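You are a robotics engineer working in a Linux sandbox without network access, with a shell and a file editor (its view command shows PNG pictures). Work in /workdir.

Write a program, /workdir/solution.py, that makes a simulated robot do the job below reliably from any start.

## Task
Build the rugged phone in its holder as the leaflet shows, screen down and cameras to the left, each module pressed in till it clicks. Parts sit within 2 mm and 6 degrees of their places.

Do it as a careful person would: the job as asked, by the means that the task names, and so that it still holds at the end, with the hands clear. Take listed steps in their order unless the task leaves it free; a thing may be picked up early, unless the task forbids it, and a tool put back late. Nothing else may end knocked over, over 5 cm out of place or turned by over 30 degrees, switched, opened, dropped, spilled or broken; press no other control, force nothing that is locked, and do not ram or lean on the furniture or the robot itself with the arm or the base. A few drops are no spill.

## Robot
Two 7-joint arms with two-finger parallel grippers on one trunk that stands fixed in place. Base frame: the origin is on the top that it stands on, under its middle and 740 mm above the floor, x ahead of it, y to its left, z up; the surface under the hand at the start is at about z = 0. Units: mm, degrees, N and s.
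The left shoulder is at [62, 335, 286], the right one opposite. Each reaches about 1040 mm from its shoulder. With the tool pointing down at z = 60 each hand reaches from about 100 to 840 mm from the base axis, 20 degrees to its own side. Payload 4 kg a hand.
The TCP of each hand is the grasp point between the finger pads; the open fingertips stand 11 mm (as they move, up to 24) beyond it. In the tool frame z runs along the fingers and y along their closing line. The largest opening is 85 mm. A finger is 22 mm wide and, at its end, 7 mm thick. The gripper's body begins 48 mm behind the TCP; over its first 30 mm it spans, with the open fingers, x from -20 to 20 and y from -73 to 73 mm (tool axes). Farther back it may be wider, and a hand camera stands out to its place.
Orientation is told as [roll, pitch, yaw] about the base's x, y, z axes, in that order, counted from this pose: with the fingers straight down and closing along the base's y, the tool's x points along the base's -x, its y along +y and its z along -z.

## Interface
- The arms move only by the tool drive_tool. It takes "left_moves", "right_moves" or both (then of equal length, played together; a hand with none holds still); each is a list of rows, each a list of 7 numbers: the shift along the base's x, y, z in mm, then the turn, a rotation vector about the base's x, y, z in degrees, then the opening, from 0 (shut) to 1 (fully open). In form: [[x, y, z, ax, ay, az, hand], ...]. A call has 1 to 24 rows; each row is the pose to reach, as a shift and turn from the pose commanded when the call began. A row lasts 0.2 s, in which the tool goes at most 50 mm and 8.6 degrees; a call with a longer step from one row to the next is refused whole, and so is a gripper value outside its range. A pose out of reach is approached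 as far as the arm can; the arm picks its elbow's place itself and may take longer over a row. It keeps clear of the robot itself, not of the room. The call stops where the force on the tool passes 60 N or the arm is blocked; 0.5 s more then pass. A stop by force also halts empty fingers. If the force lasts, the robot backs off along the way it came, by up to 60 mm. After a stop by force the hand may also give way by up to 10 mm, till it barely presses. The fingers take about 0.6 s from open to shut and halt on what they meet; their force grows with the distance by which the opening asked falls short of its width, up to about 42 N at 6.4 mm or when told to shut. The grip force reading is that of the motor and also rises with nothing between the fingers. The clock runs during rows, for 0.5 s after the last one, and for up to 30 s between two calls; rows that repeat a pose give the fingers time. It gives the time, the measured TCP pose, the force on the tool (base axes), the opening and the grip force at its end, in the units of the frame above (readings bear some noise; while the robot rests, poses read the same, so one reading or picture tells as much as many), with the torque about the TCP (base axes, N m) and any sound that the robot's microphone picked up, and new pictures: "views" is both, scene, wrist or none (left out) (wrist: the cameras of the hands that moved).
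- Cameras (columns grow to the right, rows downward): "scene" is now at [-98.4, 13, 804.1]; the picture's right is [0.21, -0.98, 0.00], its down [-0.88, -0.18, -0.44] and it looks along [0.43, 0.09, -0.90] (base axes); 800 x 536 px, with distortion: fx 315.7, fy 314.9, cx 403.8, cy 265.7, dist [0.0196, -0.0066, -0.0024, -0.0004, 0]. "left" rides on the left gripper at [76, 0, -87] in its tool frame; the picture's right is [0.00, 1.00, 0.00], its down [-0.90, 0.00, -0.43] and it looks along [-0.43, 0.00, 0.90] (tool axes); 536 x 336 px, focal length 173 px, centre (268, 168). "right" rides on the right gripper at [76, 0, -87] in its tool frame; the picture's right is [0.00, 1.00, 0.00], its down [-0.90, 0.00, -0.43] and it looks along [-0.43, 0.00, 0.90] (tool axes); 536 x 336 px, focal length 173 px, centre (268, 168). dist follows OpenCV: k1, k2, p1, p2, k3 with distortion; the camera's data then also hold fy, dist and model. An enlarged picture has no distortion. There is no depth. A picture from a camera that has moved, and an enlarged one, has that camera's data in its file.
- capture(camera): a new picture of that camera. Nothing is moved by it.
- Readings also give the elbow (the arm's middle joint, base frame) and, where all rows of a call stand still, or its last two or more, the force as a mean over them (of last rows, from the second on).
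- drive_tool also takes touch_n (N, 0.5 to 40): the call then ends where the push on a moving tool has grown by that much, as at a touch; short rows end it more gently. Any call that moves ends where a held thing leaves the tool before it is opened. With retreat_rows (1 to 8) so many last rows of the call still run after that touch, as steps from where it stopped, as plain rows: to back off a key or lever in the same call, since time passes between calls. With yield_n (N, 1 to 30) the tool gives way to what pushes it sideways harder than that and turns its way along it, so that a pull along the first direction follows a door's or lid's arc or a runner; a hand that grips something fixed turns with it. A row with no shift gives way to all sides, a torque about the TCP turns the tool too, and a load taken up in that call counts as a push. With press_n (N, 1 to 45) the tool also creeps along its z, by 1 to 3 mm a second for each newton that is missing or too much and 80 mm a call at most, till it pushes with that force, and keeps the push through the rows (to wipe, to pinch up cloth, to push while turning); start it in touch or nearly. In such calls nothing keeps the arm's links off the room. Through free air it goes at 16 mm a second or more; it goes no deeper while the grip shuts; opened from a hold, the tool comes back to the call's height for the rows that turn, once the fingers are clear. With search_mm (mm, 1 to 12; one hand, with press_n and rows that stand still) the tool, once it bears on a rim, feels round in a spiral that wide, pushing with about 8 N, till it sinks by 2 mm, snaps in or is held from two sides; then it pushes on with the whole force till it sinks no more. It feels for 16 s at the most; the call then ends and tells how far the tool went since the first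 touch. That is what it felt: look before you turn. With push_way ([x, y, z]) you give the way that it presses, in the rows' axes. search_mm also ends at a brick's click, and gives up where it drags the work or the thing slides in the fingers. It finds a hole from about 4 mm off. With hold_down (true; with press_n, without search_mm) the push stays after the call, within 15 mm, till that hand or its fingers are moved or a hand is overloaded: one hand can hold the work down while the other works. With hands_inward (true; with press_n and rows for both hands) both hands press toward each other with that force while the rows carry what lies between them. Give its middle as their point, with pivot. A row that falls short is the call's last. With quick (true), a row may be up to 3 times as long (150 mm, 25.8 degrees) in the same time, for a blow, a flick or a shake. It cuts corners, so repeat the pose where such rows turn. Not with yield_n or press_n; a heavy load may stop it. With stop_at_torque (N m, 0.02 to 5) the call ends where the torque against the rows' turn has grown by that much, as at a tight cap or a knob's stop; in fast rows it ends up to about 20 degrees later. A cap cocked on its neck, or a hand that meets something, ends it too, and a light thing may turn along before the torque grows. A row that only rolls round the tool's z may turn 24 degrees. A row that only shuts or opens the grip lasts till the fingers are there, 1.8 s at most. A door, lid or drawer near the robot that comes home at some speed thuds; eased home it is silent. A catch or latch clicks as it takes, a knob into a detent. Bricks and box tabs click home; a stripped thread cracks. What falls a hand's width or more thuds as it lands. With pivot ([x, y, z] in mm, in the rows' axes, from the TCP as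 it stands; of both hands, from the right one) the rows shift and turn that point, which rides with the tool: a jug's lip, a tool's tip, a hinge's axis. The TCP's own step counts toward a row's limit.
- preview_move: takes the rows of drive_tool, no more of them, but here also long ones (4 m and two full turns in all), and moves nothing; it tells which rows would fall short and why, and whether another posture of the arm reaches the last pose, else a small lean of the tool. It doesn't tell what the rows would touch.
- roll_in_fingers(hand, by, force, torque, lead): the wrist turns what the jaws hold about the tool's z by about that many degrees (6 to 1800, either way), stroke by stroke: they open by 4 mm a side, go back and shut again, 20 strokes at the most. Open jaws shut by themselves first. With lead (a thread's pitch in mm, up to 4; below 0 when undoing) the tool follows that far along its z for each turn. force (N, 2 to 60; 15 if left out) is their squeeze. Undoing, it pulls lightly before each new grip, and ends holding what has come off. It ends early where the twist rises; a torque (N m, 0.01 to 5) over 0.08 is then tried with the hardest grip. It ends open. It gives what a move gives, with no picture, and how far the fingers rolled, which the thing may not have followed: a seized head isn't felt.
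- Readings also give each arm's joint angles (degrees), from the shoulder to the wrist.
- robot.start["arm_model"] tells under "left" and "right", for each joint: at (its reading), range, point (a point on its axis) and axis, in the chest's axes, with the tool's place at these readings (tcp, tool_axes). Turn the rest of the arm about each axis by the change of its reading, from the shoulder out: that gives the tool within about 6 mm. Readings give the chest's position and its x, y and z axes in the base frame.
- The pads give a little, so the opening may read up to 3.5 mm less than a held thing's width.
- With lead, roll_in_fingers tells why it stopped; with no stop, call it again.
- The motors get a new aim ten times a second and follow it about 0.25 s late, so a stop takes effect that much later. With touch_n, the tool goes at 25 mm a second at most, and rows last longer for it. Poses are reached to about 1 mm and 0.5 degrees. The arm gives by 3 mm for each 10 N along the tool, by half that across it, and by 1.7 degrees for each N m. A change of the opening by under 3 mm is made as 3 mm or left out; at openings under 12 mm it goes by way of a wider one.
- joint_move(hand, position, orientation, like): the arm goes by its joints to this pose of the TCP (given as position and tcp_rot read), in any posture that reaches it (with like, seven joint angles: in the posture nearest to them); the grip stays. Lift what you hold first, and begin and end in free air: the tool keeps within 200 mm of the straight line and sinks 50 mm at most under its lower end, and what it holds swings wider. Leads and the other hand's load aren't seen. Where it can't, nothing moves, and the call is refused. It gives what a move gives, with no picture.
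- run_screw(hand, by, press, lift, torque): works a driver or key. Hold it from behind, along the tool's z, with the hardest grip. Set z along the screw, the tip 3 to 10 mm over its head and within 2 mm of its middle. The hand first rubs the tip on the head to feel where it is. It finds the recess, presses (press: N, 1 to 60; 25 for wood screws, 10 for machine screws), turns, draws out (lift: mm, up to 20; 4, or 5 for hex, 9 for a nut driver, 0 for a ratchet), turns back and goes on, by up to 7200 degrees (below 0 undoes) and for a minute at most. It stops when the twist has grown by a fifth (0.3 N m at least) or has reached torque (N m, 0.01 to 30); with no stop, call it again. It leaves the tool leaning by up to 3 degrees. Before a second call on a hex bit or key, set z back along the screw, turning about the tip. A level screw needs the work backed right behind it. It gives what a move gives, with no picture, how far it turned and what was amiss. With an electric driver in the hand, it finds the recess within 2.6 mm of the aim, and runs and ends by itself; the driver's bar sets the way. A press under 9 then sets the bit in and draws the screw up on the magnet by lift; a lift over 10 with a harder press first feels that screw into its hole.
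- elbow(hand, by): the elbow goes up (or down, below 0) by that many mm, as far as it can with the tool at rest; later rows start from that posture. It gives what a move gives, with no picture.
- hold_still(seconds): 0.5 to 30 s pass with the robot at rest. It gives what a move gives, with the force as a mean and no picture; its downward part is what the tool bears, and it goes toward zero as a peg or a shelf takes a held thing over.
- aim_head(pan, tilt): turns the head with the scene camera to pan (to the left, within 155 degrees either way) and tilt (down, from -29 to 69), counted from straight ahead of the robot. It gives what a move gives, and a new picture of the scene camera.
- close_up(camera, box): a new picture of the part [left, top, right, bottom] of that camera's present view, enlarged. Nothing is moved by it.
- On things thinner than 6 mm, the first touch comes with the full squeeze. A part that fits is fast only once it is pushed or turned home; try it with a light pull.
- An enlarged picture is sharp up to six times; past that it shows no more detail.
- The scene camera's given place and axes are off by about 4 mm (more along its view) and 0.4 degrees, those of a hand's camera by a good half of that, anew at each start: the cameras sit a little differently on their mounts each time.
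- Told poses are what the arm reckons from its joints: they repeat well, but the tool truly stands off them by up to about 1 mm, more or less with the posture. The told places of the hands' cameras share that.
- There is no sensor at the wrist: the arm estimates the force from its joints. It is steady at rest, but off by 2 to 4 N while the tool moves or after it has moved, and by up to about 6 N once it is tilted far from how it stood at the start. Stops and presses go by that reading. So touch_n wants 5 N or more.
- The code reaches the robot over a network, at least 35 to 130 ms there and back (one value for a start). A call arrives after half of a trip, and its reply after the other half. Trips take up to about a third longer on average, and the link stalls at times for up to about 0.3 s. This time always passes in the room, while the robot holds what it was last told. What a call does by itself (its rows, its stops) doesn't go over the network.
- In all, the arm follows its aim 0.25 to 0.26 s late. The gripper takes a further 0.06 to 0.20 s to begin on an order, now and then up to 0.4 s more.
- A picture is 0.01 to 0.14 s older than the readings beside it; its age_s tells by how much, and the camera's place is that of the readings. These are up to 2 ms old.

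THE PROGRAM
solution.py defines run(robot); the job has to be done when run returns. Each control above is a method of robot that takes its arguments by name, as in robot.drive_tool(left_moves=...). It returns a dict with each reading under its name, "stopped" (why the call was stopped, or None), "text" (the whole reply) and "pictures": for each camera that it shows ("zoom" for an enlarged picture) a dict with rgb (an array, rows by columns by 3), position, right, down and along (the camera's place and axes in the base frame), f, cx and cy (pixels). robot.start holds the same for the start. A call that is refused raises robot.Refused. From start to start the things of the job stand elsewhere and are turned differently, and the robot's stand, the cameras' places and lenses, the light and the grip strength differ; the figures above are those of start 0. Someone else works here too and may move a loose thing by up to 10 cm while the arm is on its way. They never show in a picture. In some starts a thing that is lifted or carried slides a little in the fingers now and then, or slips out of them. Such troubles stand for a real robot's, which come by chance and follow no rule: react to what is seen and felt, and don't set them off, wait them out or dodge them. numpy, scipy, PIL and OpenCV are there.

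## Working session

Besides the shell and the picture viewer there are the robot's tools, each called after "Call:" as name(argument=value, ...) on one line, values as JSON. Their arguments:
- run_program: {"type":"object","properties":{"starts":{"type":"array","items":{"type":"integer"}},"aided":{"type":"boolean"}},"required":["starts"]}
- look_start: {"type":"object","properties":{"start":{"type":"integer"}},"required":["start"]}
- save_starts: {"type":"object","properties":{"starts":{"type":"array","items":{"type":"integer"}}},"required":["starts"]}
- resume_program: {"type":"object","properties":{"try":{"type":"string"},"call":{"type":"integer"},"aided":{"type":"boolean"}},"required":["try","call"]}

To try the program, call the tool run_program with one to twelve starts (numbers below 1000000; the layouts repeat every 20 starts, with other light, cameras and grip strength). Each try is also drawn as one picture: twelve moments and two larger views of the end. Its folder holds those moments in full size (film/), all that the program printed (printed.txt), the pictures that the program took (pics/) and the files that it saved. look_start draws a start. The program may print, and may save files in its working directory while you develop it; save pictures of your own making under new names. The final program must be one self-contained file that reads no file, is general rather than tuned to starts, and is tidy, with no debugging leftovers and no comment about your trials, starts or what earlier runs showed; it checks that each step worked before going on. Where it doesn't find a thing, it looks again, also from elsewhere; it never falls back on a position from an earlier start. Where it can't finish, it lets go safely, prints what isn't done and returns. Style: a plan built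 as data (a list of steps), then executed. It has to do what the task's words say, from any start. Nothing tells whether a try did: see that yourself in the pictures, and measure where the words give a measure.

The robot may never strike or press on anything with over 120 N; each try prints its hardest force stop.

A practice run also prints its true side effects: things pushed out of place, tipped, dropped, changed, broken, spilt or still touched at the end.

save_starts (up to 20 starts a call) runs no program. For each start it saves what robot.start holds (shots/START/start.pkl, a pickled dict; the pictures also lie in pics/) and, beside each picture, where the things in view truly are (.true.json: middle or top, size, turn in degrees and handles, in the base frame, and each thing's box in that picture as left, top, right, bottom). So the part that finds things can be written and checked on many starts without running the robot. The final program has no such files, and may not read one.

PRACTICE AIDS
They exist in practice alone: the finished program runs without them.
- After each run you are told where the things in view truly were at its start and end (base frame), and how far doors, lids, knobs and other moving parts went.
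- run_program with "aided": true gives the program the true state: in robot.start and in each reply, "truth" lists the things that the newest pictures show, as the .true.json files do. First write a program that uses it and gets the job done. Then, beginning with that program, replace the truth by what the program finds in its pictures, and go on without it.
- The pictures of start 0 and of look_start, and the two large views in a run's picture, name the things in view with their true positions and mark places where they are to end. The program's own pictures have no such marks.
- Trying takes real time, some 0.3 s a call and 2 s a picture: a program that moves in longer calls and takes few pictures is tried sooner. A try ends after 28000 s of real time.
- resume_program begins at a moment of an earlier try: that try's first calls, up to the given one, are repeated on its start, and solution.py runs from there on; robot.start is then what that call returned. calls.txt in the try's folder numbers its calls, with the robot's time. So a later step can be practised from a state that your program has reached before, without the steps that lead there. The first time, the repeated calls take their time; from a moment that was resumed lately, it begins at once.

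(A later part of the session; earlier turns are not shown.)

```bash
cd /workdir && cat src/5_arm.py src/9_debug.py
```

```text
# ---------------------------------------------------------------- the arms

FULL_OPENING = 85.0
FINGERS_DOWN = np.diag([-1.0, 1.0, -1.0])
UPPER_ARM, FOREARM, WRIST_BEHIND_TCP = 420.8, 314.3, 309.5
WRIST_RANGE = (247.0, 722.0)
TWIST_SLACK = 25.0
TRAVEL_HEIGHT, PARKING_RADIUS = 125.0, 290.0
NEARLY_SHUT, SQUEEZE = 2.2, 3.5


def tool_pose(position, yaw, lean=(0, 0)):
    """The tool pointing down, turned by yaw and then leant about its own x and y."""
    return Pose(position, turn((0, 0, yaw)) @ FINGERS_DOWN @ turn((*lean, 0)))


def yaw_and_lean(pose):
    """The reverse of tool_pose."""
    down = np.array([0, 0, -1.0]) @ pose.R
    axis = np.cross(down, (0, 0, 1))
    lean = axis * np.degrees(np.arctan2(np.linalg.norm(axis), down[2])) / max(np.linalg.norm(axis), 1e-9)
    return Pose(R=pose.R @ turn(-lean) @ FINGERS_DOWN).yaw, lean[:2]


def up(pose, height):
    return pose.shifted((0, 0, height))


def at_height(pose, z):
    return Pose((*pose.p[:2], z), pose.R)


def beyond_reach(wrists):
    """How much too near or too far these places of a wrist are, counted from its shoulder."""
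    distances = np.linalg.norm(wrists, axis=-1)
    return np.abs(distances - np.clip(distances, *WRIST_RANGE))


def camera_pose(picture):
    axes = np.column_stack([picture["right"], picture["down"], picture["along"]])
    return Pose(picture["position"], Rotation.from_matrix(axes).as_matrix())


class Arm:
    """One arm with its gripper and its hand camera."""

    def __init__(self, robot, side):
        self.robot, self.side = robot, side
        self.reading = robot.start
        self.aim, self.opening_aim = self.pose, FULL_OPENING
        self.parked = None
        model = robot.start["arm_model"][side]
        self.shoulder = np.array([*model["point"][0][:2], model["point"][1][2]]) + robot.start["chest position"]
        self.swing_sign, self.roll_sign = np.sign(model["axis"][0][2]), np.sign(model["axis"][6][2])
        self.wide_picture = robot.start["pictures"][side]
        self.mount = self.pose.inverse() @ camera_pose(self.wide_picture)
        self.told_mounts = {}
        self.clicked = False

    @property
    def pose(self):
        angles = self.reading[self.side + "_tcp_rot"]
        return Pose(self.reading[self.side + "_position"],
                    Rotation.from_euler("xyz", angles, degrees=True).as_matrix() @ FINGERS_DOWN)

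    @property
    def opening(self):
        return self.reading[self.side + "_opening"]

    @property
    def push(self):
        return self.reading[self.side + "_wrist_force"][2]

    def holds(self, width):
        return self.opening - self.opening_aim > 1.2 and abs(self.opening - width) < 2

    # ---- reach

    def wrist(self, pose):
        return pose.apply((0, 0, -WRIST_BEHIND_TCP)) - self.shoulder

    def within_reach(self, pose):
        """The pose, leant about the fingertips by no more than it takes to be reached."""
        x, y, _ = self.wrist(pose)
        axis = np.array([-y, x, 0]) / np.hypot(x, y) * np.sign(np.mean(WRIST_RANGE) - np.hypot(x, y))
        tips, leans = pose.apply((0, 0, tip_reach(10))), np.outer(np.arange(0, 30, 0.5), axis)
        wrists = tips - self.shoulder + turn(leans) @ (self.wrist(pose) + self.shoulder - tips)
        return pose.turned_about(tips, leans[beyond_reach(wrists).argmin()])

    def polar(self, pose):
        """A pose as the wrist's radius and bearing from the shoulder, height, twist and lean.

        The last joint runs from end to end as the twist goes from 0 to 360.
        """
        x, y, _ = self.wrist(pose)
        bearing = np.degrees(np.arctan2(y, x))
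        yaw, lean = yaw_and_lean(pose)
        return np.r_[np.hypot(x, y), bearing, pose.p[2], (yaw - bearing) % 360, lean]

    def from_polar(self, radius, bearing, height, twist, *lean):
        R = tool_pose((0, 0, 0), twist + bearing, lean).R
        position = self.shoulder + turn((0, 0, bearing))[:, 0] * radius + WRIST_BEHIND_TCP * R[:, 2]
        return Pose((*position[:2], height), R)

    def upright_posture(self, pose):
        """The joint angles that reach a pose with the elbow straight above the line to the wrist."""
        radius, bearing, _, twist = self.polar(pose)[:4]
        wrist = self.wrist(pose)
        bend = np.arccos(np.clip((wrist @ wrist - UPPER_ARM ** 2 - FOREARM ** 2) / (2 * UPPER_ARM * FOREARM), -1, 1))
        lift = np.arctan2(radius, wrist[2]) - np.arctan2(FOREARM * np.sin(bend), UPPER_ARM + FOREARM * np.cos(bend))
        lift, bend = np.degrees([lift, bend])
        return [self.swing_sign * bearing, lift, 0, bend, 0, 180 - lift - bend, self.roll_sign * (twist - 180)]

    def path_to(self, target, stride, least=1):
        """Poses along an arc round the shoulder, which stays in reach where both of its ends are."""
        start, end = self.polar(self.aim), self.polar(target)
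        by_joint = 180 + self.roll_sign * self.reading[self.side + "_joint angles"][6]
        start[3] = by_joint + wrap(start[3] - by_joint)
        short_way = start[3] + wrap(end[3] - start[3])
        if -TWIST_SLACK < short_way < 360 + TWIST_SLACK or abs(short_way - start[3]) < 10:
            end[3] = short_way
        change = end - start
        length = max(np.linalg.norm(target.p - self.aim.p), np.radians(abs(change[1])) * max(start[0], end[0]))
        angle = abs(change[1] + change[3]) + np.linalg.norm(change[4:])
        count = max(int(max(length / stride, angle / 7.5)) + 1, least)
        return [self.from_polar(*(start + change * k / count)) for k in range(1, count + 1)]

    # ---- motion

    def drive(self, poses, opening=None, **options):
        """Plays poses as rows; the aim is what the robot was last told."""
        self.opening_aim = self.opening_aim if opening is None else float(np.clip(opening, 0, FULL_OPENING))
        rows = [[*map(float, pose.p - self.aim.p), *map(float, turn_vector(pose.R @ self.aim.R.T)),
                 self.opening_aim / FULL_OPENING] for pose in poses]
        try:
            self.reading = self.robot.drive_tool(**{self.side + "_moves": rows}, **options)
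        except self.robot.Refused as refusal:
            raise Trouble(f"the {self.side} arm refused a move: {refusal}") from refusal
        self.aim = poses[-1]
        heard = str(self.reading.get("heard") or "")
        if "snap" in heard or "pop" in heard:
            self.clicked = heard.rfind("snap") > heard.rfind("pop")
        if self.reading["stopped"] or "out of reach" in self.reading["text"]:
            self.aim = self.pose
            raise Trouble(f"the {self.side} arm did not finish a move: {self.reading['stopped'] or 'out of reach'}")

    def follow(self, poses, opening=None, **options):
        self.parked = None
        poses = [*poses, poses[-1]]
        for first in range(0, len(poses), 20):
            self.drive(poses[first:first + 20], opening, **options)

    def go(self, target, opening=None, stride=30.0, **options):
        self.follow(self.path_to(target, stride), opening, **options)

    def settle(self, target):
        """Eases onto a pose with small bobs that free the joints, and makes up for what it misses by."""
        aim = self.aim
        for _ in range(4):
            self.drive([up(aim, height) for height in (2, 0, 1.2, 0, 0.6, 0, 0)])
            miss = target.p - self.pose.p
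            if np.linalg.norm(miss[:2]) < 0.35 and abs(miss[2]) < 0.45:
                break
            aim = aim.shifted(np.clip(0.7 * miss, -0.6, 0.6))

    def rest_on_ground(self, depth):
        """Sinks by at most this much, and ends barely pressing on what it meets."""
        self.drive([up(self.aim, -depth)] * 4)
        self.drive([at_height(self.aim, self.pose.p[2] - 0.4)] * 2)

    def set_opening(self, opening):
        self.drive([self.aim] * 4, opening)

    def stand_at(self, pose, opening):
        """Goes to a pose and waits till the hand and the fingers are at rest."""
        self.go(self.within_reach(pose), opening)
        self.set_opening(opening)

    def travel(self, target):
        """Takes the empty hand to a pose high over the table, into the upright posture."""
        if self.aim.p[2] < TRAVEL_HEIGHT - 5:
            self.go(self.within_reach(at_height(self.aim, TRAVEL_HEIGHT)))
        angles = Rotation.from_matrix(target.R @ FINGERS_DOWN).as_euler("xyz", degrees=True)
        self.parked = None
        try:
            self.reading = self.robot.joint_move(hand=self.side, position=target.p.tolist(), orientation=angles.tolist(),
                                                 like=[float(angle) for angle in self.upright_posture(target)])
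        except self.robot.Refused:
            self.go(target)
            return
        self.aim = target
        if self.reading["stopped"]:
            self.aim = self.pose
            raise Trouble(f"the {self.side} arm did not finish a move: {self.reading['stopped']}")

    def park(self, radius=PARKING_RADIUS):
        """Up and out of the other arm's way, with the camera looking down on the table."""
        if self.parked != radius:
            self.travel(self.from_polar(radius, -5 * np.sign(self.shoulder[1]), 510, 180, 0, 0))
            self.parked = radius

    # ---- the hand camera

    def finger_blinds(self):
        """Boxes round the fingers and the palm, in the tool frame."""
        gap, tip = self.opening / 2, tip_reach(self.opening)
        boxes = [((0, 0, -75), (21, 75, 28))]
        for side in SIGNS:
            boxes += [((0, side * (gap + 3.5), tip - 20), (11.3, 3.8, 20.3)),
                      ((0, side * (gap + 12), tip - 42), (14, 10, 30)),
                      ((0, side * (0.85 * gap + 22), -35), (20, 0.15 * gap + 20, 22))]
        return [(Pose(middle), np.array(half)) for middle, half in boxes]

    def look(self, points):
        """An enlarged picture that holds these points."""
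        wide = View(self.wide_picture, self.pose @ self.mount)
        pixels = np.clip(wide.project(np.asarray(points, float)), 0, wide.size)
        low, high = pixels.min(0), pixels.max(0)
        size = wide.size * np.clip(np.max((high - low) / wide.size), 1 / 6, 1)
        corner = np.clip((low + high - size) / 2, 0, wide.size - size)
        picture = self.robot.close_up(camera=self.side, box=np.r_[corner, corner + size].tolist())["pictures"]["zoom"]
        self.told_mounts[self.reading["time_s"]] = self.pose.inverse() @ camera_pose(picture)
        tool = camera_pose(picture) @ mean_pose(self.told_mounts.values()).inverse()
        return View(picture, tool @ self.mount, tool, [(tool @ pose, half) for pose, half in self.finger_blinds()])

    def scan(self, centre, reach, tile):
        """Pictures that between them cover a rectangle of the table, none much larger than the tile."""
        counts = np.ceil(2 * np.asarray(reach) / tile).astype(int)
        half = reach / counts
        corners = np.array([(i, j) for i in SIGNS for j in SIGNS]) * (half + 10)
        return [self.look(np.c_[centre - reach + half * (2 * np.array(cell) + 1) + corners, np.full(4, 15.0)])
                for cell in np.ndindex(*counts)]

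    def calibrate(self):
        """Finds out how the camera sits on the hand, by looking at the fingers."""
        views, openings = [], []
        for opening in (13, 43, FULL_OPENING):
            self.set_opening(opening)
            view = self.look(self.pose.apply(pad_edges(self.opening)[0] * (1.6, 1.15, 1.15)))
            view.camera = self.mount
            views.append(view)
            openings.append(self.opening)
        mount, support = calibrate_mount(views, openings)
        if support < 0.6:
            raise Trouble(f"the {self.side} camera does not show its fingers")
        self.mount = mount


# ---- DEBUG
from dataclasses import astuple as _astuple
import pickle, time as _time, traceback as _tb
np.set_printoptions(precision=2, suppress=True, linewidth=200)
_F=open('log.txt','w'); _T0=_time.time(); _PRESS=[]; _CALLS=[0]
def _p(*a):
    if _PRESS: _F.write('\n'); _PRESS.clear()
    _F.write(' '.join(map(str,a))+'\n'); _F.flush()
_print=print
def print(*a): _p('PRINT',*a)
def _pack(v): return dict(png=cv2.imencode('.png',v.rgb)[1],f=v.f,cx=v.centre[0],cy=v.centre[1],p=v.camera.p,R=v.camera.R,blinds=[(b.p,b.R,h) for b,h in v.blinds])
def _s(x):
    if isinstance(x,Pose):
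        r=turn_vector(x.R); return '[%.2f %.2f %.2f | %.1f %.1f %.1f]'%(*x.p,*r) if np.linalg.norm(r)<90 else '[%.2f %.2f %.2f | t%.1f]'%(*x.p,180-x.tilt)
    if isinstance(x,tuple): return ' '.join(map(_s,x))
    if isinstance(x,float): return '%.2f'%x
    return str(x)
def _log(self,tag,step,arm,views=(),pose=None,support=None,extra=None,model=None):
    r=arm.reading
    if tag=='press':
        _F.write(('%s press [%.1f %.1f] '%(step.part,*extra[0].p[:2]) if _PRESS[-1:]!=[step.part] else '')+'%.1f:%.0f%s '%(extra[0].p[2],extra[1],r.get('heard') or '')); _PRESS.append(step.part); return
    _p(f"{r['time_s']:.0f}",step.part,tag,arm.side[0],
       '' if pose is None else '(%.1f %.1f %.2f y%.1f t%.1f) s=%.2f'%(*pose.p,pose.yaw,pose.tilt,support),'' if extra is None else _s(extra),
       '' if views else 'w%.1f g%.0f F%s'%(arm.opening,r[arm.side+'_finger_force'],np.round(r[arm.side+'_wrist_force']).astype(int)))
    if views:
        with open('views.pkl','ab') as f:
            pickle.dump(dict(t=r['time_s'],tag=tag,part=step.part,side=arm.side,views=[_pack(v) for v in views],p=pose.p,R=pose.R,support=support,tool=(views[-1].tool.p,views[-1].tool.R),opening=arm.opening,faces=[_astuple(x) for x in (model or step.model).faces],edges=(model or step.model).edges),f)
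Table.log=_log
_survey=Table.survey
def _survey2(self,*a):
    _survey(self,*a)
    _p('survey',round(_time.time()-_T0),'phone',_s(self.phone),len(self.mats),len(self.places),{n:(*np.round(p.p[:2]).astype(int).tolist(),round(p.yaw)) for n,p in self.places.items()})
Table.survey=_survey2
_hits=Table.hits
def _hits2(self,models,areas,foot,**k):
    if not models: return []
    out=_hits(self,models,areas,foot,**k); K=list(models); lost=isinstance(K[0],Lie)
    if areas is not _LAST[0]:
        with open('scans.pkl','ab') as f: pickle.dump(dict(t=self.arms[0].reading['time_s'],foot=foot,areas=[([_pack(v) for v in V],c,r) for V,c,r in areas]),f)
        _LAST[0]=areas; _LAST[1]+=1
    if lost: _p('HITS',_LAST[1]-1,[(K.index(n),*np.round(p.p).astype(int).tolist(),round(p.yaw),round(p.tilt),round(c,2)) for c,n,p in out[:4]])
    return out
_LAST=[None,0]
Table.hits=_hits2
_P=lambda x:(x.p,x.R)
_init=Fitting.__init__
def _init2(self,table,step):
    pickle.dump(dict(call=_CALLS[0],phone=_P(table.phone),places={n:_P(x) for n,x in table.places.items()},stands={n:_P(x) for n,x in table.stands.items()},
        mats=[(_P(p),_astuple(f)) for p,f in table.mats],start={k:v for k,v in table.arms[0].robot.start.items()},
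        arms=[dict(aim=_P(a.aim),mount=_P(a.mount),opening_aim=a.opening_aim,told={k:_P(v) for k,v in a.told_mounts.items()},parked=a.parked,reading={k:v for k,v in a.reading.items() if k!='pictures'}) for a in table.arms]),open(f'state_{step.part}.pkl','wb'))
    _p('==',step.part,'call',_CALLS[0],'real',round(_time.time()-_T0))
    _init(self,table,step)
Fitting.__init__=_init2
RESUME=None; GUESS=None; VERBOSE=(); ONLY=None
_run=run
def run(robot):
    state=None
    if RESUME:
        state=pickle.load(open(RESUME[0],'rb')); _CALLS[0]=state['call']
        k=[s.part for s in PLAN].index(RESUME[1]); done=[s.part for s in PLAN[:k]]
        def restore(self,*a):
            Arm.park=_park; Table.survey=_survey2; self.built=moved(FACES["holder"],(0,0,-BED_HEIGHT))
            self.phone=Pose(*state['phone']); self.places={n:Pose(*x) for n,x in state['places'].items()}; self.stands={n:Pose(*x) for n,x in state['stands'].items()}
            self.mats=[(Pose(*p),Face(*f)) for p,f in state['mats']]
            for a,d in zip(self.arms,state['arms']):
                a.aim=Pose(*d['aim']); a.mount=Pose(*d['mount']); a.opening_aim=d['opening_aim']; a.told_mounts={k:Pose(*v) for k,v in d['told'].items()}; a.parked=PARKING_RADIUS if d['parked'] else None; a.reading=d['reading']
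            for s in PLAN[:k]: self.built+=moved(s.model.faces,s.seat)
            if GUESS:
                self.places[RESUME[1]]=Pose.level(*GUESS)
                for a in self.arms:
                    a.reading=robot.start; a.aim=a.pose; a.opening_aim=a.opening; a.parked=None
        Table.survey=restore; _park=Arm.park; Table.find_holder=Arm.park=Arm.calibrate=lambda self:None
        _co=Fitting.carry_out
        Fitting.__init__=lambda self,table,step: setattr(self,'step',step) if step.part in done else _init2(self,table,step)
        Fitting.carry_out=lambda self: None if self.step.part in done else _co(self)
    class Spy:
        start=state['start'] if state else robot.start
        def __getattr__(self,k):
            v=getattr(robot,k)
            if k=='Refused' or not callable(v): return v
            def call(**a):
                _CALLS[0]+=1
                try: r=v(**a)
                except robot.Refused as e:
                    _p('REFUSED',k,str(e)[:200]); raise
                names=[f.name for f in _tb.extract_stack()]
                if k=='preview_move': return r
                if k=='drive_tool' and set(VERBOSE)&set(names):
                    h='left' if 'left_moves' in a else 'right'; _p('   V',_CALLS[0],names[-4:-2],np.round(a[h+'_moves'][-1],2)[[0,1,2,6]],np.array(r[h+'_position']),'w',r[h+'_opening'],'g',r[h+'_finger_force'],'F',r[h+'_wrist_force'])
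                if r.get('stopped') or 'reach' in r['text'] or 'short' in r['text']: _p('STOPPED',r.get('time_s'),k,names[-6:-1],str(r['stopped'])[:70] if r['stopped'] else ([l[:300] for l in r['text'].split('\n') if 'reach' in l or 'short' in l],[r[h+'_joint angles'] for h in('left','right') if r[h+'_position'][2]<300]),[np.round(r[h+'_position']) for h in('left','right') if r[h+'_position'][2]<300])
                if r.get('heard') and (r['heard']!='snap' or 'press' not in names): _p('HEARD',r['heard'],'call',_CALLS[0],names[-5:-1])
                return r
            return call
    if ONLY:
        _i3=Fitting.__init__; names=[s.part for s in PLAN]
        def _i4(self,table,step):
            if names.index(step.part)>names.index(ONLY): raise Trouble('enough')
            _i3(self,table,step)
        Fitting.__init__=_i4
    _run(Spy()); _p('END real',round(_time.time()-_T0),'rss',__import__('resource').getrusage(0).ru_maxrss//1024)
```

```bash
cd /workdir && sed -n 1,380p src/7_job.py
```

```text
# ---------------------------------------------------------------- the table

TABLE_CENTRE, TABLE_REACH = np.array([300.0, 90.0]), np.array([300.0, 600.0])
WORK_WIDTH = 500.0      # to either side of the holder; beyond it the table ends and furniture may stand
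WIDE_TILE, FINE_TILE = (600, 800), (150, 250)
SURVEY_ROUNDS = ((20, 0.5), (0, 0.75), (0, 0.55), (0, 0.3))     # least size, least score
HOVER, STEP_BACK, LAID_BACK = 18.0, 45.0, 62.0
PITCHES = (0, -4, 4, -8, 8, -13, 13, -18, 18, -24, 24, -30, 30)
CARRY_CLEARANCE, CARRY_MARGIN, CARRY_STRIDE, CARRY_CLIMB = 9.0, 8.0, 12.0, 8.0
SURE, CLEAR, LIKELY, DOUBTFUL = 0.74, 0.66, 0.6, 0.52     # how well a fit agrees with the pictures
HAND_UNDERSIDE = np.array([(x, y, z) for x, back in ((-21, range(-48, -80, -6)), (-45, range(-80, -200, -6)))
                           for y in range(-54, 55, 6) for z in back])


class Missing(Trouble):
    """A part is not where it was thought to be."""


def stepped_back(pose):
    """The tool drawn back so that its camera is nearly over what was under the fingers."""
    offset = pose.R @ (76, 0, -111) * (1, 1, 0)
    return pose.shifted(-offset * max(0.4, 1 - 31 / np.linalg.norm(offset)))


@dataclass(frozen=True)
class Grasp:
    """A hand on a loose part."""
    arm: Arm
    hold: Hold
    flip: float
    pitch: float
    tool: Pose = None       # in the frame of the part
    opening: float = 0.0    # on the way down
    bite: float = 0.0       # how far down its sides the fingertips can get

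    @property
    def way(self):
        return self.arm, self.hold, self.flip

    @property
    def usual(self):
        return self.hold.tool(self.flip, self.pitch)

    @property
    def pinch(self):
        """The middle of the grip at the fingertips, in the tool frame."""
        return self.usual.inverse().apply((*self.hold.at, self.hold.top - self.hold.bite))


class Table:
    """What is known of the things on the table, and how to get at them."""

    def __init__(self, arms):
        self.arms = arms
        self.columns = np.array([arm.shoulder[:2] for arm in arms] + [(0, 0)])
        self.mats, self.stands, self.places = [], {}, {}
        self.phone, self.built = Pose((*TABLE_CENTRE, 0)), []

    @property
    def things(self):
        """Everything that is known to stand on the table, as poses with faces."""
        return [*[(pose, [face]) for pose, face in self.mats],
                *[(pose, stand_faces(name)) for name, pose in self.stands.items()],
                (self.phone, self.built),
                *[(pose, FACES[name]) for name, pose in self.places.items()]]

    def seat_of(self, step):
        return self.phone @ Pose(step.seat)

    def relief(self, centre, reach=130.0, step=0.25):
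        return Relief(self.things, centre, reach, step)

    def like_phone(self, model, pose):
        """Of the poses in which a part looks the same, the one that is turned most like the phone."""
        return pose @ Pose.level(0, 0, 0, wrap(pose.yaw - self.phone.yaw, model.symmetry) + self.phone.yaw - pose.yaw)

    # ---- finding things

    def nearest_arms(self, point):
        return sorted(self.arms, key=lambda arm: np.linalg.norm(arm.shoulder[:2] - point[:2]))

    def is_taken(self, point):
        """Whether a loose thing is known to lie there."""
        return any(np.all(np.abs(pose.inverse().apply(point)[:2]) < MODELS[name].half)
                   for name, pose in self.places.items())

    def beyond_work(self, points):
        return np.abs(points[..., 1] - self.phone.p[1]) - WORK_WIDTH

    def is_clear_of_leaflets(self, point):
        u, v, _ = self.phone.inverse().apply(point)
        return v < 130 - 0.15 * abs(u)

    def hits(self, models, areas, foot, may_lean=False):
        """The places that look like these models, the likeliest first. An area is pictures, centre and reach."""
        found = [(score, key, pose) for key, model in models.items() for views, centre, reach in areas
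                 for score, pose in candidates(model, views, np.r_[centre, foot], reach, 6, self.things, may_lean)]
        return best_first(hit for hit in found if hit[0] > 0.3 and self.beyond_work(hit[2].p) < 0)

    def note(self, names, areas, foot):
        """Notes where these things lie: first the large and the plain ones, then the rest in the places left."""
        for least_size, least_score in SURVEY_ROUNDS:
            models = {name: MODELS[name] for name in names if name not in self.places and MODELS[name].size > least_size}
            for score, name, pose in self.hits(models, areas, foot):
                if score > least_score and name not in self.places and not self.is_taken(pose.p):
                    self.places[name] = pose

    def halves(self, tile, radius=PARKING_RADIUS):
        """Each half of the table, as its arm sees it from high up."""
        for arm in self.arms:
            arm.park(radius)
        reach = TABLE_REACH * (1, 0.62)
        centres = [TABLE_CENTRE + (0, np.sign(arm.shoulder[1])) * (TABLE_REACH - reach) for arm in self.arms]
        return [(arm.scan(centre, reach, tile), centre, reach) for arm, centre in zip(self.arms, centres)]

    def find_holder(self):
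        for tile, radius in ((WIDE_TILE, PARKING_RADIUS), (FINE_TILE, PARKING_RADIUS + 90)):
            for _, _, holder in self.hits({"holder": MODELS["holder"]}, self.halves(tile, radius), 0):
                self.phone = Pose.level(*holder.p[:2], BED_HEIGHT, wrap(holder.yaw + 90, 180) - 90)
                self.built = moved(FACES["holder"], (0, 0, -BED_HEIGHT))
                return
        raise Trouble("the holder is not to be seen")

    def survey(self, steps, radius=PARKING_RADIUS):
        """Finds the mats, and the parts for these steps, afresh."""
        names, halves = [step.part for step in steps], self.halves(WIDE_TILE, radius)
        stands, self.mats, self.stands, self.places = self.stands, [], {}, {}
        self.note([name for name in names if name == "frame"], halves, STAND_HEIGHT)
        self.note([name for name in names if name == "cover"], halves, 0)
        self.mats = blue_mats([view for views, *_ in halves for view in views], TABLE_CENTRE, TABLE_REACH)
        boxes = [(pose.p[:2], np.abs(pose.R[:2, :2]) @ face.half) for pose, face in self.mats]
        areas = [(self.nearest_arms(centre)[0].scan(centre, reach, FINE_TILE), centre, reach) for centre, reach in boxes]
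        self.note([name for name in names if name not in ("frame", "cover")], areas, STAND_HEIGHT)
        self.stands = {**self.places, **stands}

    def bring(self, arm, pose, opening):
        """Takes an empty hand to a pose, with the other arm out of the way."""
        for other in self.arms:
            if other is not arm:
                other.park()
        if np.linalg.norm(arm.aim.p - pose.p) > 1.5 * STEP_BACK or (arm.aim.R.T @ pose.R)[0, 0] < 0.9:
            arm.travel(arm.within_reach(at_height(pose, max(pose.p[2], TRAVEL_HEIGHT))))
        arm.stand_at(pose, opening)

    def look_down_on(self, point, height, reach, choice):
        """Pictures of what is round a point, from the easiest of many vantages or from a later choice."""
        vantages = [(arm, stepped_back(tool_pose((*point[:2], height), yaw)))
                    for arm in self.arms for yaw in range(0, 360, 30)]
        arm, vantage = sorted(vantages, key=lambda option: self.awkwardness(*option))[choice]
        self.bring(arm, vantage, FULL_OPENING)
        return [(arm.scan(point[:2], np.full(2, reach), reach), point[:2], np.full(2, reach))]

    def likeliest(self, step, areas, foot, least_score):
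        """The likeliest places of a part in these areas, each with the way it seems to lie."""
        hits, found = self.hits({lie: lie.model for lie in step.lies}, areas, foot, may_lean=True), []
        for score, lie, pose in sorted(hits, key=lambda hit: 0.1 * hit[1].tumbled - hit[0]):
            if score > least_score and all(np.linalg.norm(pose.p - other.p) > 9 for _, other in found):
                found.append((lie, pose))
        return [(lie, pose) for lie, pose in found if self.is_clear_of_leaflets(pose.p) or foot > 1][:4]

    def sightings(self, step, near):
        """Where a part may be: close to where it last was, further round, anywhere, and so again from elsewhere."""
        if near is not None and np.linalg.norm((near - self.seat_of(step).p)[:2]) < 30:
            yield step.lies[0], up(self.seat_of(step), PROUD)
        for choice, radius, least_score in ((0, PARKING_RADIUS, 0.45), (4, PARKING_RADIUS + 90, 0.33)):
            for height, reach in ((170, 65.0), (300, 120.0)) if near is not None else ():
                with suppress(Trouble):
                    ground = np.median(self.relief(near, 40.0, 2.0).map)
                    yield from self.likeliest(step, self.look_down_on(near, height, reach, choice), ground, least_score)
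            self.survey(PLAN[PLAN.index(step):], radius)
            if step.part in self.places:
                yield step.lies[0], self.places.pop(step.part)
            yield from self.likeliest(step, self.halves(FINE_TILE, radius), 0, least_score)

    # ---- choosing a hand

    def awkwardness(self, arm, pose):
        """How much a pose leans, strains the wrist, or nears the robot's columns, the table and the leaflet."""
        reached = arm.within_reach(pose)
        lean = np.linalg.norm(turn_vector(reached.R.T @ pose.R))
        radius, _, _, twist = arm.polar(reached)[:4]
        hand = reached.apply([(95, 0, -87), *[(30 * i, 65 * j, -60) for i in SIGNS for j in SIGNS]])
        body = reached.apply([(0, 0, -100), (0, 0, -WRIST_BEHIND_TCP)])
        links = np.linspace(arm.shoulder, arm.shoulder + arm.wrist(reached), 12)
        to_mast = np.linalg.norm(links[:, :2], axis=1).min()
        behind = self.phone.inverse().apply(hand)[:, 1].max()
        return (5 * lean + abs(radius - 430) / 50 + abs(twist - 180) / 60 + max(0, abs(twist - 180) - 135)
                + 3 * max(0, 84 - self.to_columns(hand).min()) + 3 * max(0, 122 - self.to_columns(body).min())
                + 3 * max(0, 150 - self.to_other_arm(arm, body).min()) + 3 * max(0, 100 - to_mast)
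                + 2 * max(0, 42 - hand[:, 2].min()) + max(0, behind - 130) + 3 * max(0, self.beyond_work(body).max()))

    def to_columns(self, points):
        return np.linalg.norm(points[..., None, :2] - self.columns, axis=-1).min(-1)

    def to_other_arm(self, arm, points):
        other, = (other for other in self.arms if other is not arm)
        return np.linalg.norm(points[..., :2] - other.shoulder[:2], axis=-1)

    def vantage(self, arm, tool, spot):
        """Where to look from on the way to a pose: from another angle, best with the camera over the spot."""
        back = stepped_back(tool)
        others = [mean_pose([back, back, tool]), *[tool.shifted(side * STEP_BACK * tool.R[:, 1]) for side in SIGNS]]

        def cost(pose):
            first, second = (arm.within_reach(end) @ arm.mount for end in (pose, tool))
            apart = angle_between(first.p - tool.p, second.p - tool.p)
            off_centre = angle_between(first.R[:, 2], spot - first.p)
            return (self.awkwardness(arm, pose) + 25 * (pose is not back) + 25 * max(0, 13 - apart)
                    + 10 * max(0, off_centre - 33))

        return min([back, *others], key=cost)

    def best_grasp(self, step, lie, part, failed, favourite=None):
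        """The grasp that gets the fingertips well down the part's sides, in an easy posture at both ends."""
        goal = at_height(part, 2 * BED_HEIGHT) if lie.tumbled else self.seat_of(step)
        round_part, round_goal = self.relief(part.p), self.relief(goal.p)

        def strain(grasp):
            ends = [pose @ grasp.usual for pose in (part, goal)]
            return (sum(self.awkwardness(grasp.arm, end)
                        + min(10, 0.5 * self.awkwardness(grasp.arm, stepped_back(up(end, HOVER)))) for end in ends)
                    + 1.2 * abs(grasp.pitch - lie.pitch) + 20 * (grasp.hold is not lie.holds[0])
                    - 10 * (grasp.way == favourite)
                    + sum(10 * (grasp.hold is other.hold) + 20 * (grasp.way == other.way) for other in failed))

        grasps = [Grasp(*choice) for choice in product(self.arms, lie.holds, lie.flips, PITCHES)]
        best, least = None, np.inf
        for base, grasp in sorted(zip(map(strain, grasps), grasps), key=lambda option: option[0]):
            hold, usual = grasp.hold, grasp.arm.within_reach(part @ grasp.usual)
            along = np.cross(usual.R[:, 1], -part.R[:, 2])
            for gap in (10, 6, 3.5) if base < least else ():
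                soles = finger_soles(hold.width, hold.width + gap)
                for offset in (0, -3, 3, -6, 6, -9, 9, -12, 12) if abs(grasp.pitch) < 10 else (0, -2, 2):
                    tool = usual.shifted(offset * along)
                    rise = max(0, -round_part.clearance(tool.apply(soles)))
                    tool = part.inverse() @ up(tool, rise)
                    fall = max(1.1, -round_goal.clearance((goal @ tool).apply(soles)))
                    lack = max(0, 3.5 - (hold.bite - rise))
                    cost = base + 25 * lack + 3 * rise + 2 * fall + 0.08 * offset ** 2 + 50 / gap
                    if cost < least:
                        best, least = replace(grasp, tool=tool, opening=hold.width + gap, bite=hold.bite - rise), cost
        return best

    def way_out(self, model, part, grasp):
        """The bearing along which a part that is hemmed in soonest has room for itself and for the fingers."""
        relief = self.relief(part.p, model.radius + 80, 1.0)
        rooms = (part.apply(grid(np.linspace(-1, 1, 21), 2) * np.r_[model.half + 12, 0]),
                 (part @ grasp.usual).apply(finger_soles(grasp.hold.width, grasp.hold.width + 10)))

        def crowding(bearing):
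            shifts = np.arange(0, 25, 5)[:, None] * turn((0, 0, bearing))[:, 0]
            return sum(np.maximum(relief.under(room + shift) - room[:, 2], 0).mean() for room in rooms for shift in shifts)

        return min(range(0, 360, 15), key=crowding)

    # ---- carrying

    def way_over_flat_ground(self, arm, model, start, end):
        """A way for a held part that keeps clear of edges and other things, so that a slip does little harm."""
        relief = self.relief((start + end) / 2, np.abs(end - start).max() / 2 + 100, 4.0)
        wrists = relief.points - start + arm.wrist(arm.aim)
        behind = self.phone.inverse().apply(relief.points)[..., 1]
        costs = (1 + 0.4 * np.minimum(relief.within(min(model.radius, 30) + 6, cv2.MORPH_GRADIENT), 10)
                 + 0.08 * (relief.within(28, cv2.MORPH_DILATE) - relief.map) + 0.3 * beyond_reach(wrists)
                 + 0.01 * np.maximum(0, 190 - self.to_columns(relief.points)) ** 2 + 0.2 * np.maximum(0, behind - 45)
                 + np.maximum(0, 165 - self.to_other_arm(arm, wrists + arm.shoulder)))
        return relief.cheapest_way(costs, start, end)

    def low_path(self, arm, model, held, place):
        """The tool's poses that lift a held part and take it over a place, never higher than it has to be."""
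        start = arm.aim @ held
        way = self.way_over_flat_ground(arm, model, start.p, place.p)
        count = int(np.linalg.norm(np.diff(way, axis=0), axis=1).sum() / CARRY_STRIDE) + 1
        turns = arm.path_to(place @ held.inverse(), np.inf, count)
        poses = [arm.aim] + [arm.within_reach(Pose((*point, place.p[2] + CARRY_CLEARANCE), pose.R @ held.R) @ held.inverse())
                             for pose, point in zip(turns, spaced_evenly(way, len(turns)))]
        relief = self.relief((start.p + place.p) / 2, np.abs(place.p - start.p).max() / 2 + 200, 1.0)
        relief.map = relief.within(CARRY_MARGIN, cv2.MORPH_DILATE)
        load = np.vstack([held.apply(model.footprint()), finger_soles(arm.opening, arm.opening)])
        heights = np.array([pose.p[2] + CARRY_CLEARANCE - relief.clearance(pose.apply(load)) for pose in poses])
        heights[0] = max(heights[0], arm.aim.p[2] + CARRY_CLEARANCE)
        rows = np.arange(len(poses))
        heights = np.max(heights - CARRY_CLIMB * np.abs(rows - rows[:, None]), axis=1)
        poses = [at_height(pose, height) for pose, height in zip(poses, heights)]
        return arm.path_to(poses[0], CARRY_CLIMB) + poses

    def free_spots(self, arm, model, near):
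        """Flat places with room for a part and the fingers, the best first, and what each costs."""
        relief = self.relief(near, 260.0, 4.0)
        points = relief.points
        wrists = points + (0, 0, WRIST_BEHIND_TCP + 25) - arm.shoulder
        too_far = (np.abs(np.linalg.norm(wrists, axis=2) - 470) - 150, 190 - self.to_columns(points),
                   self.phone.inverse().apply(points)[..., 1] - 20, self.beyond_work(points) + 40)
        costs = (np.linalg.norm(points - near, axis=2) + 200 * relief.within(model.radius + 30, cv2.MORPH_GRADIENT)
                 + 5 * np.maximum(0, too_far).sum(0))[::4, ::4].ravel()
        return [(points[::4, ::4].reshape(-1, 3)[index], costs[index]) for index in costs.argsort()]

    def laid_back_pose(self, arm, model, near):
        """The hand laid far back, with its fingertips on free ground and nothing in the way behind them."""
        relief, options = self.relief(near, 460.0, 2.0), []
        for (spot, cost), swing in product(self.free_spots(arm, model, near)[:150], range(-60, 61, 30)):
            yaw = np.degrees(np.arctan2(*(spot - arm.shoulder)[1::-1])) + 180 + swing
            pose = tool_pose(spot, yaw, (0, LAID_BACK)) @ Pose((PAD_HALF_WIDTH, 0, -tip_reach(arm.opening)))
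            options.append((0.05 * cost + self.awkwardness(arm, pose)
                            + 10 * max(0, 4 - relief.clearance(pose.apply(HAND_UNDERSIDE))), pose))
        return min(options, key=lambda option: option[0])[1]

    # ---- close looks

    def sunk(self, model, pose):
        """How far the foot of a part would lie inside what is known to be there."""
        return -self.relief(pose.p).clearance(pose.apply(model.footprint(0.3)))

    def explained(self, model, pose, view):
        """What share of the edges that a picture shows at the place of a part belong to known things."""
        plane = pose @ Pose((0, 0, model.level))
        image, _ = top_view([view], plane, model.radius + 4 * model.grain, model.grain)
        shares = share_explained(self.things, view.camera.p, plane, image, model.grain, model.size)
        return shares.flat[shares.size // 2]

    def best_lie(self, step, expected, pose, views):
        """Which way up a part lies, with the merit and the pose: upright if its top shows clearly, else as fits best."""
        def weigh(lie, start):
            merit, found = fit_anyhow(lie.model, start, views)
            if lie.tumbled:
                explained = np.mean([self.explained(lie.model, found, view) for view in views])
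                merit -= 0.03 * max(0, self.sunk(lie.model, found) - 2) + max(0, explained - 0.55)
            return merit, found

        fits = {expected: weigh(expected, pose)}
        if expected.tumbled or fits[expected][0] < CLEAR:
            found = {lie: candidates(lie.model, views[:1], pose.p, 7, 1)[0] for lie in step.lies if lie is not expected}
            for lie in sorted(found, key=lambda lie: lie.tumbled - found[lie][0])[:3]:
                fits[lie] = weigh(lie, found[lie][1])
        lie = max(fits, key=lambda lie: fits[lie][0] + (not lie.tumbled and fits[lie][0] >= CLEAR))
        return lie, *fits[lie]

    def glimpse(self, model, view, guess):
        """The score and the rough pose of what looks most like a part near a guess, and the picture."""
        turns = np.linspace(-10, 10, 5) * min(1, 45 / model.radius)
        found = search(model, [view], guess, model.leeway, turns, model.grain)
        if found[0][0] < 0.7:
            found += search_aslant(model, [view], guess, model.leeway, turns, self.things)
        return *best_first(found)[0], view

    def inspect(self, step, lie, grasp, guess):
        """How and where a loose part lies, from two close looks, and the second of them. The hand ends over it."""
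        arm, model, tool = grasp.arm, lie.model, grasp.usual
        least_merit = np.interp(model.size, (30, 100), (LIKELY, 0.47))
        guess = Pose.level(*guess.p, guess.yaw)
        around = self.relief(guess.p).under(guess.apply(grid(np.arange(-70, 71, 3), 2))).max()
        height = max(guess.p[2] + max(0, grasp.hold.bite - 7), around + model.top - 12) + HOVER
        self.bring(arm, self.vantage(arm, at_height(guess, height + 8) @ tool, guess.p), 0)
        score, pose, first = early = self.glimpse(model, arm.look(step.model.corners(guess, model.leeway)), guess)
        self.log("first", step, arm, [first], pose, score, model=model)
        guess = Pose.level(*pose.p, pose.yaw) if score > least_merit - 0.1 else guess
        arm.stand_at(at_height(guess, height) @ tool, grasp.hold.width + 10)
        views = [first, arm.look(step.model.corners(guess, 14))]
        if score < 0.7:
            score, pose, first = best_first([early, self.glimpse(model, views[1], guess)])[0]
        if score < 0.3:
            raise Missing("it is not where it was seen")
        lie, merit, pose = self.best_lie(step, lie, pose, views if first is views[0] else views[::-1])
        self.log("second", step, arm, views, pose, merit, step.lies.index(lie) if lie.tumbled else 0, model=lie.model)
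        if merit < least_merit:
            raise Missing("what lies there is something else")
        if model.size < 60 and not lie.tumbled and merit < SURE and self.sunk(lie.model, pose) > 2.8:
            raise Missing("what lies there is part of something else")
        pose = self.grounded(step, lie, pose, views[1])
        return lie, pose if lie.tumbled else best_yaw(lie.model, pose, views[1]), views[1]

    def is_on_stand(self, step, pose, leeway=4.0):
        """Whether a part lies level where the survey saw it, and within some leeway of the height assumed there."""
        if step.part not in self.stands:
            return False
        x, y, z = pose.p - self.stands[step.part].p
        return np.hypot(x, y) < 6 and abs(z) < leeway and pose.tilt < 5

    def grounded(self, step, lie, pose, view):
        """A measured pose, made exact where the part lies flat on something known.
```

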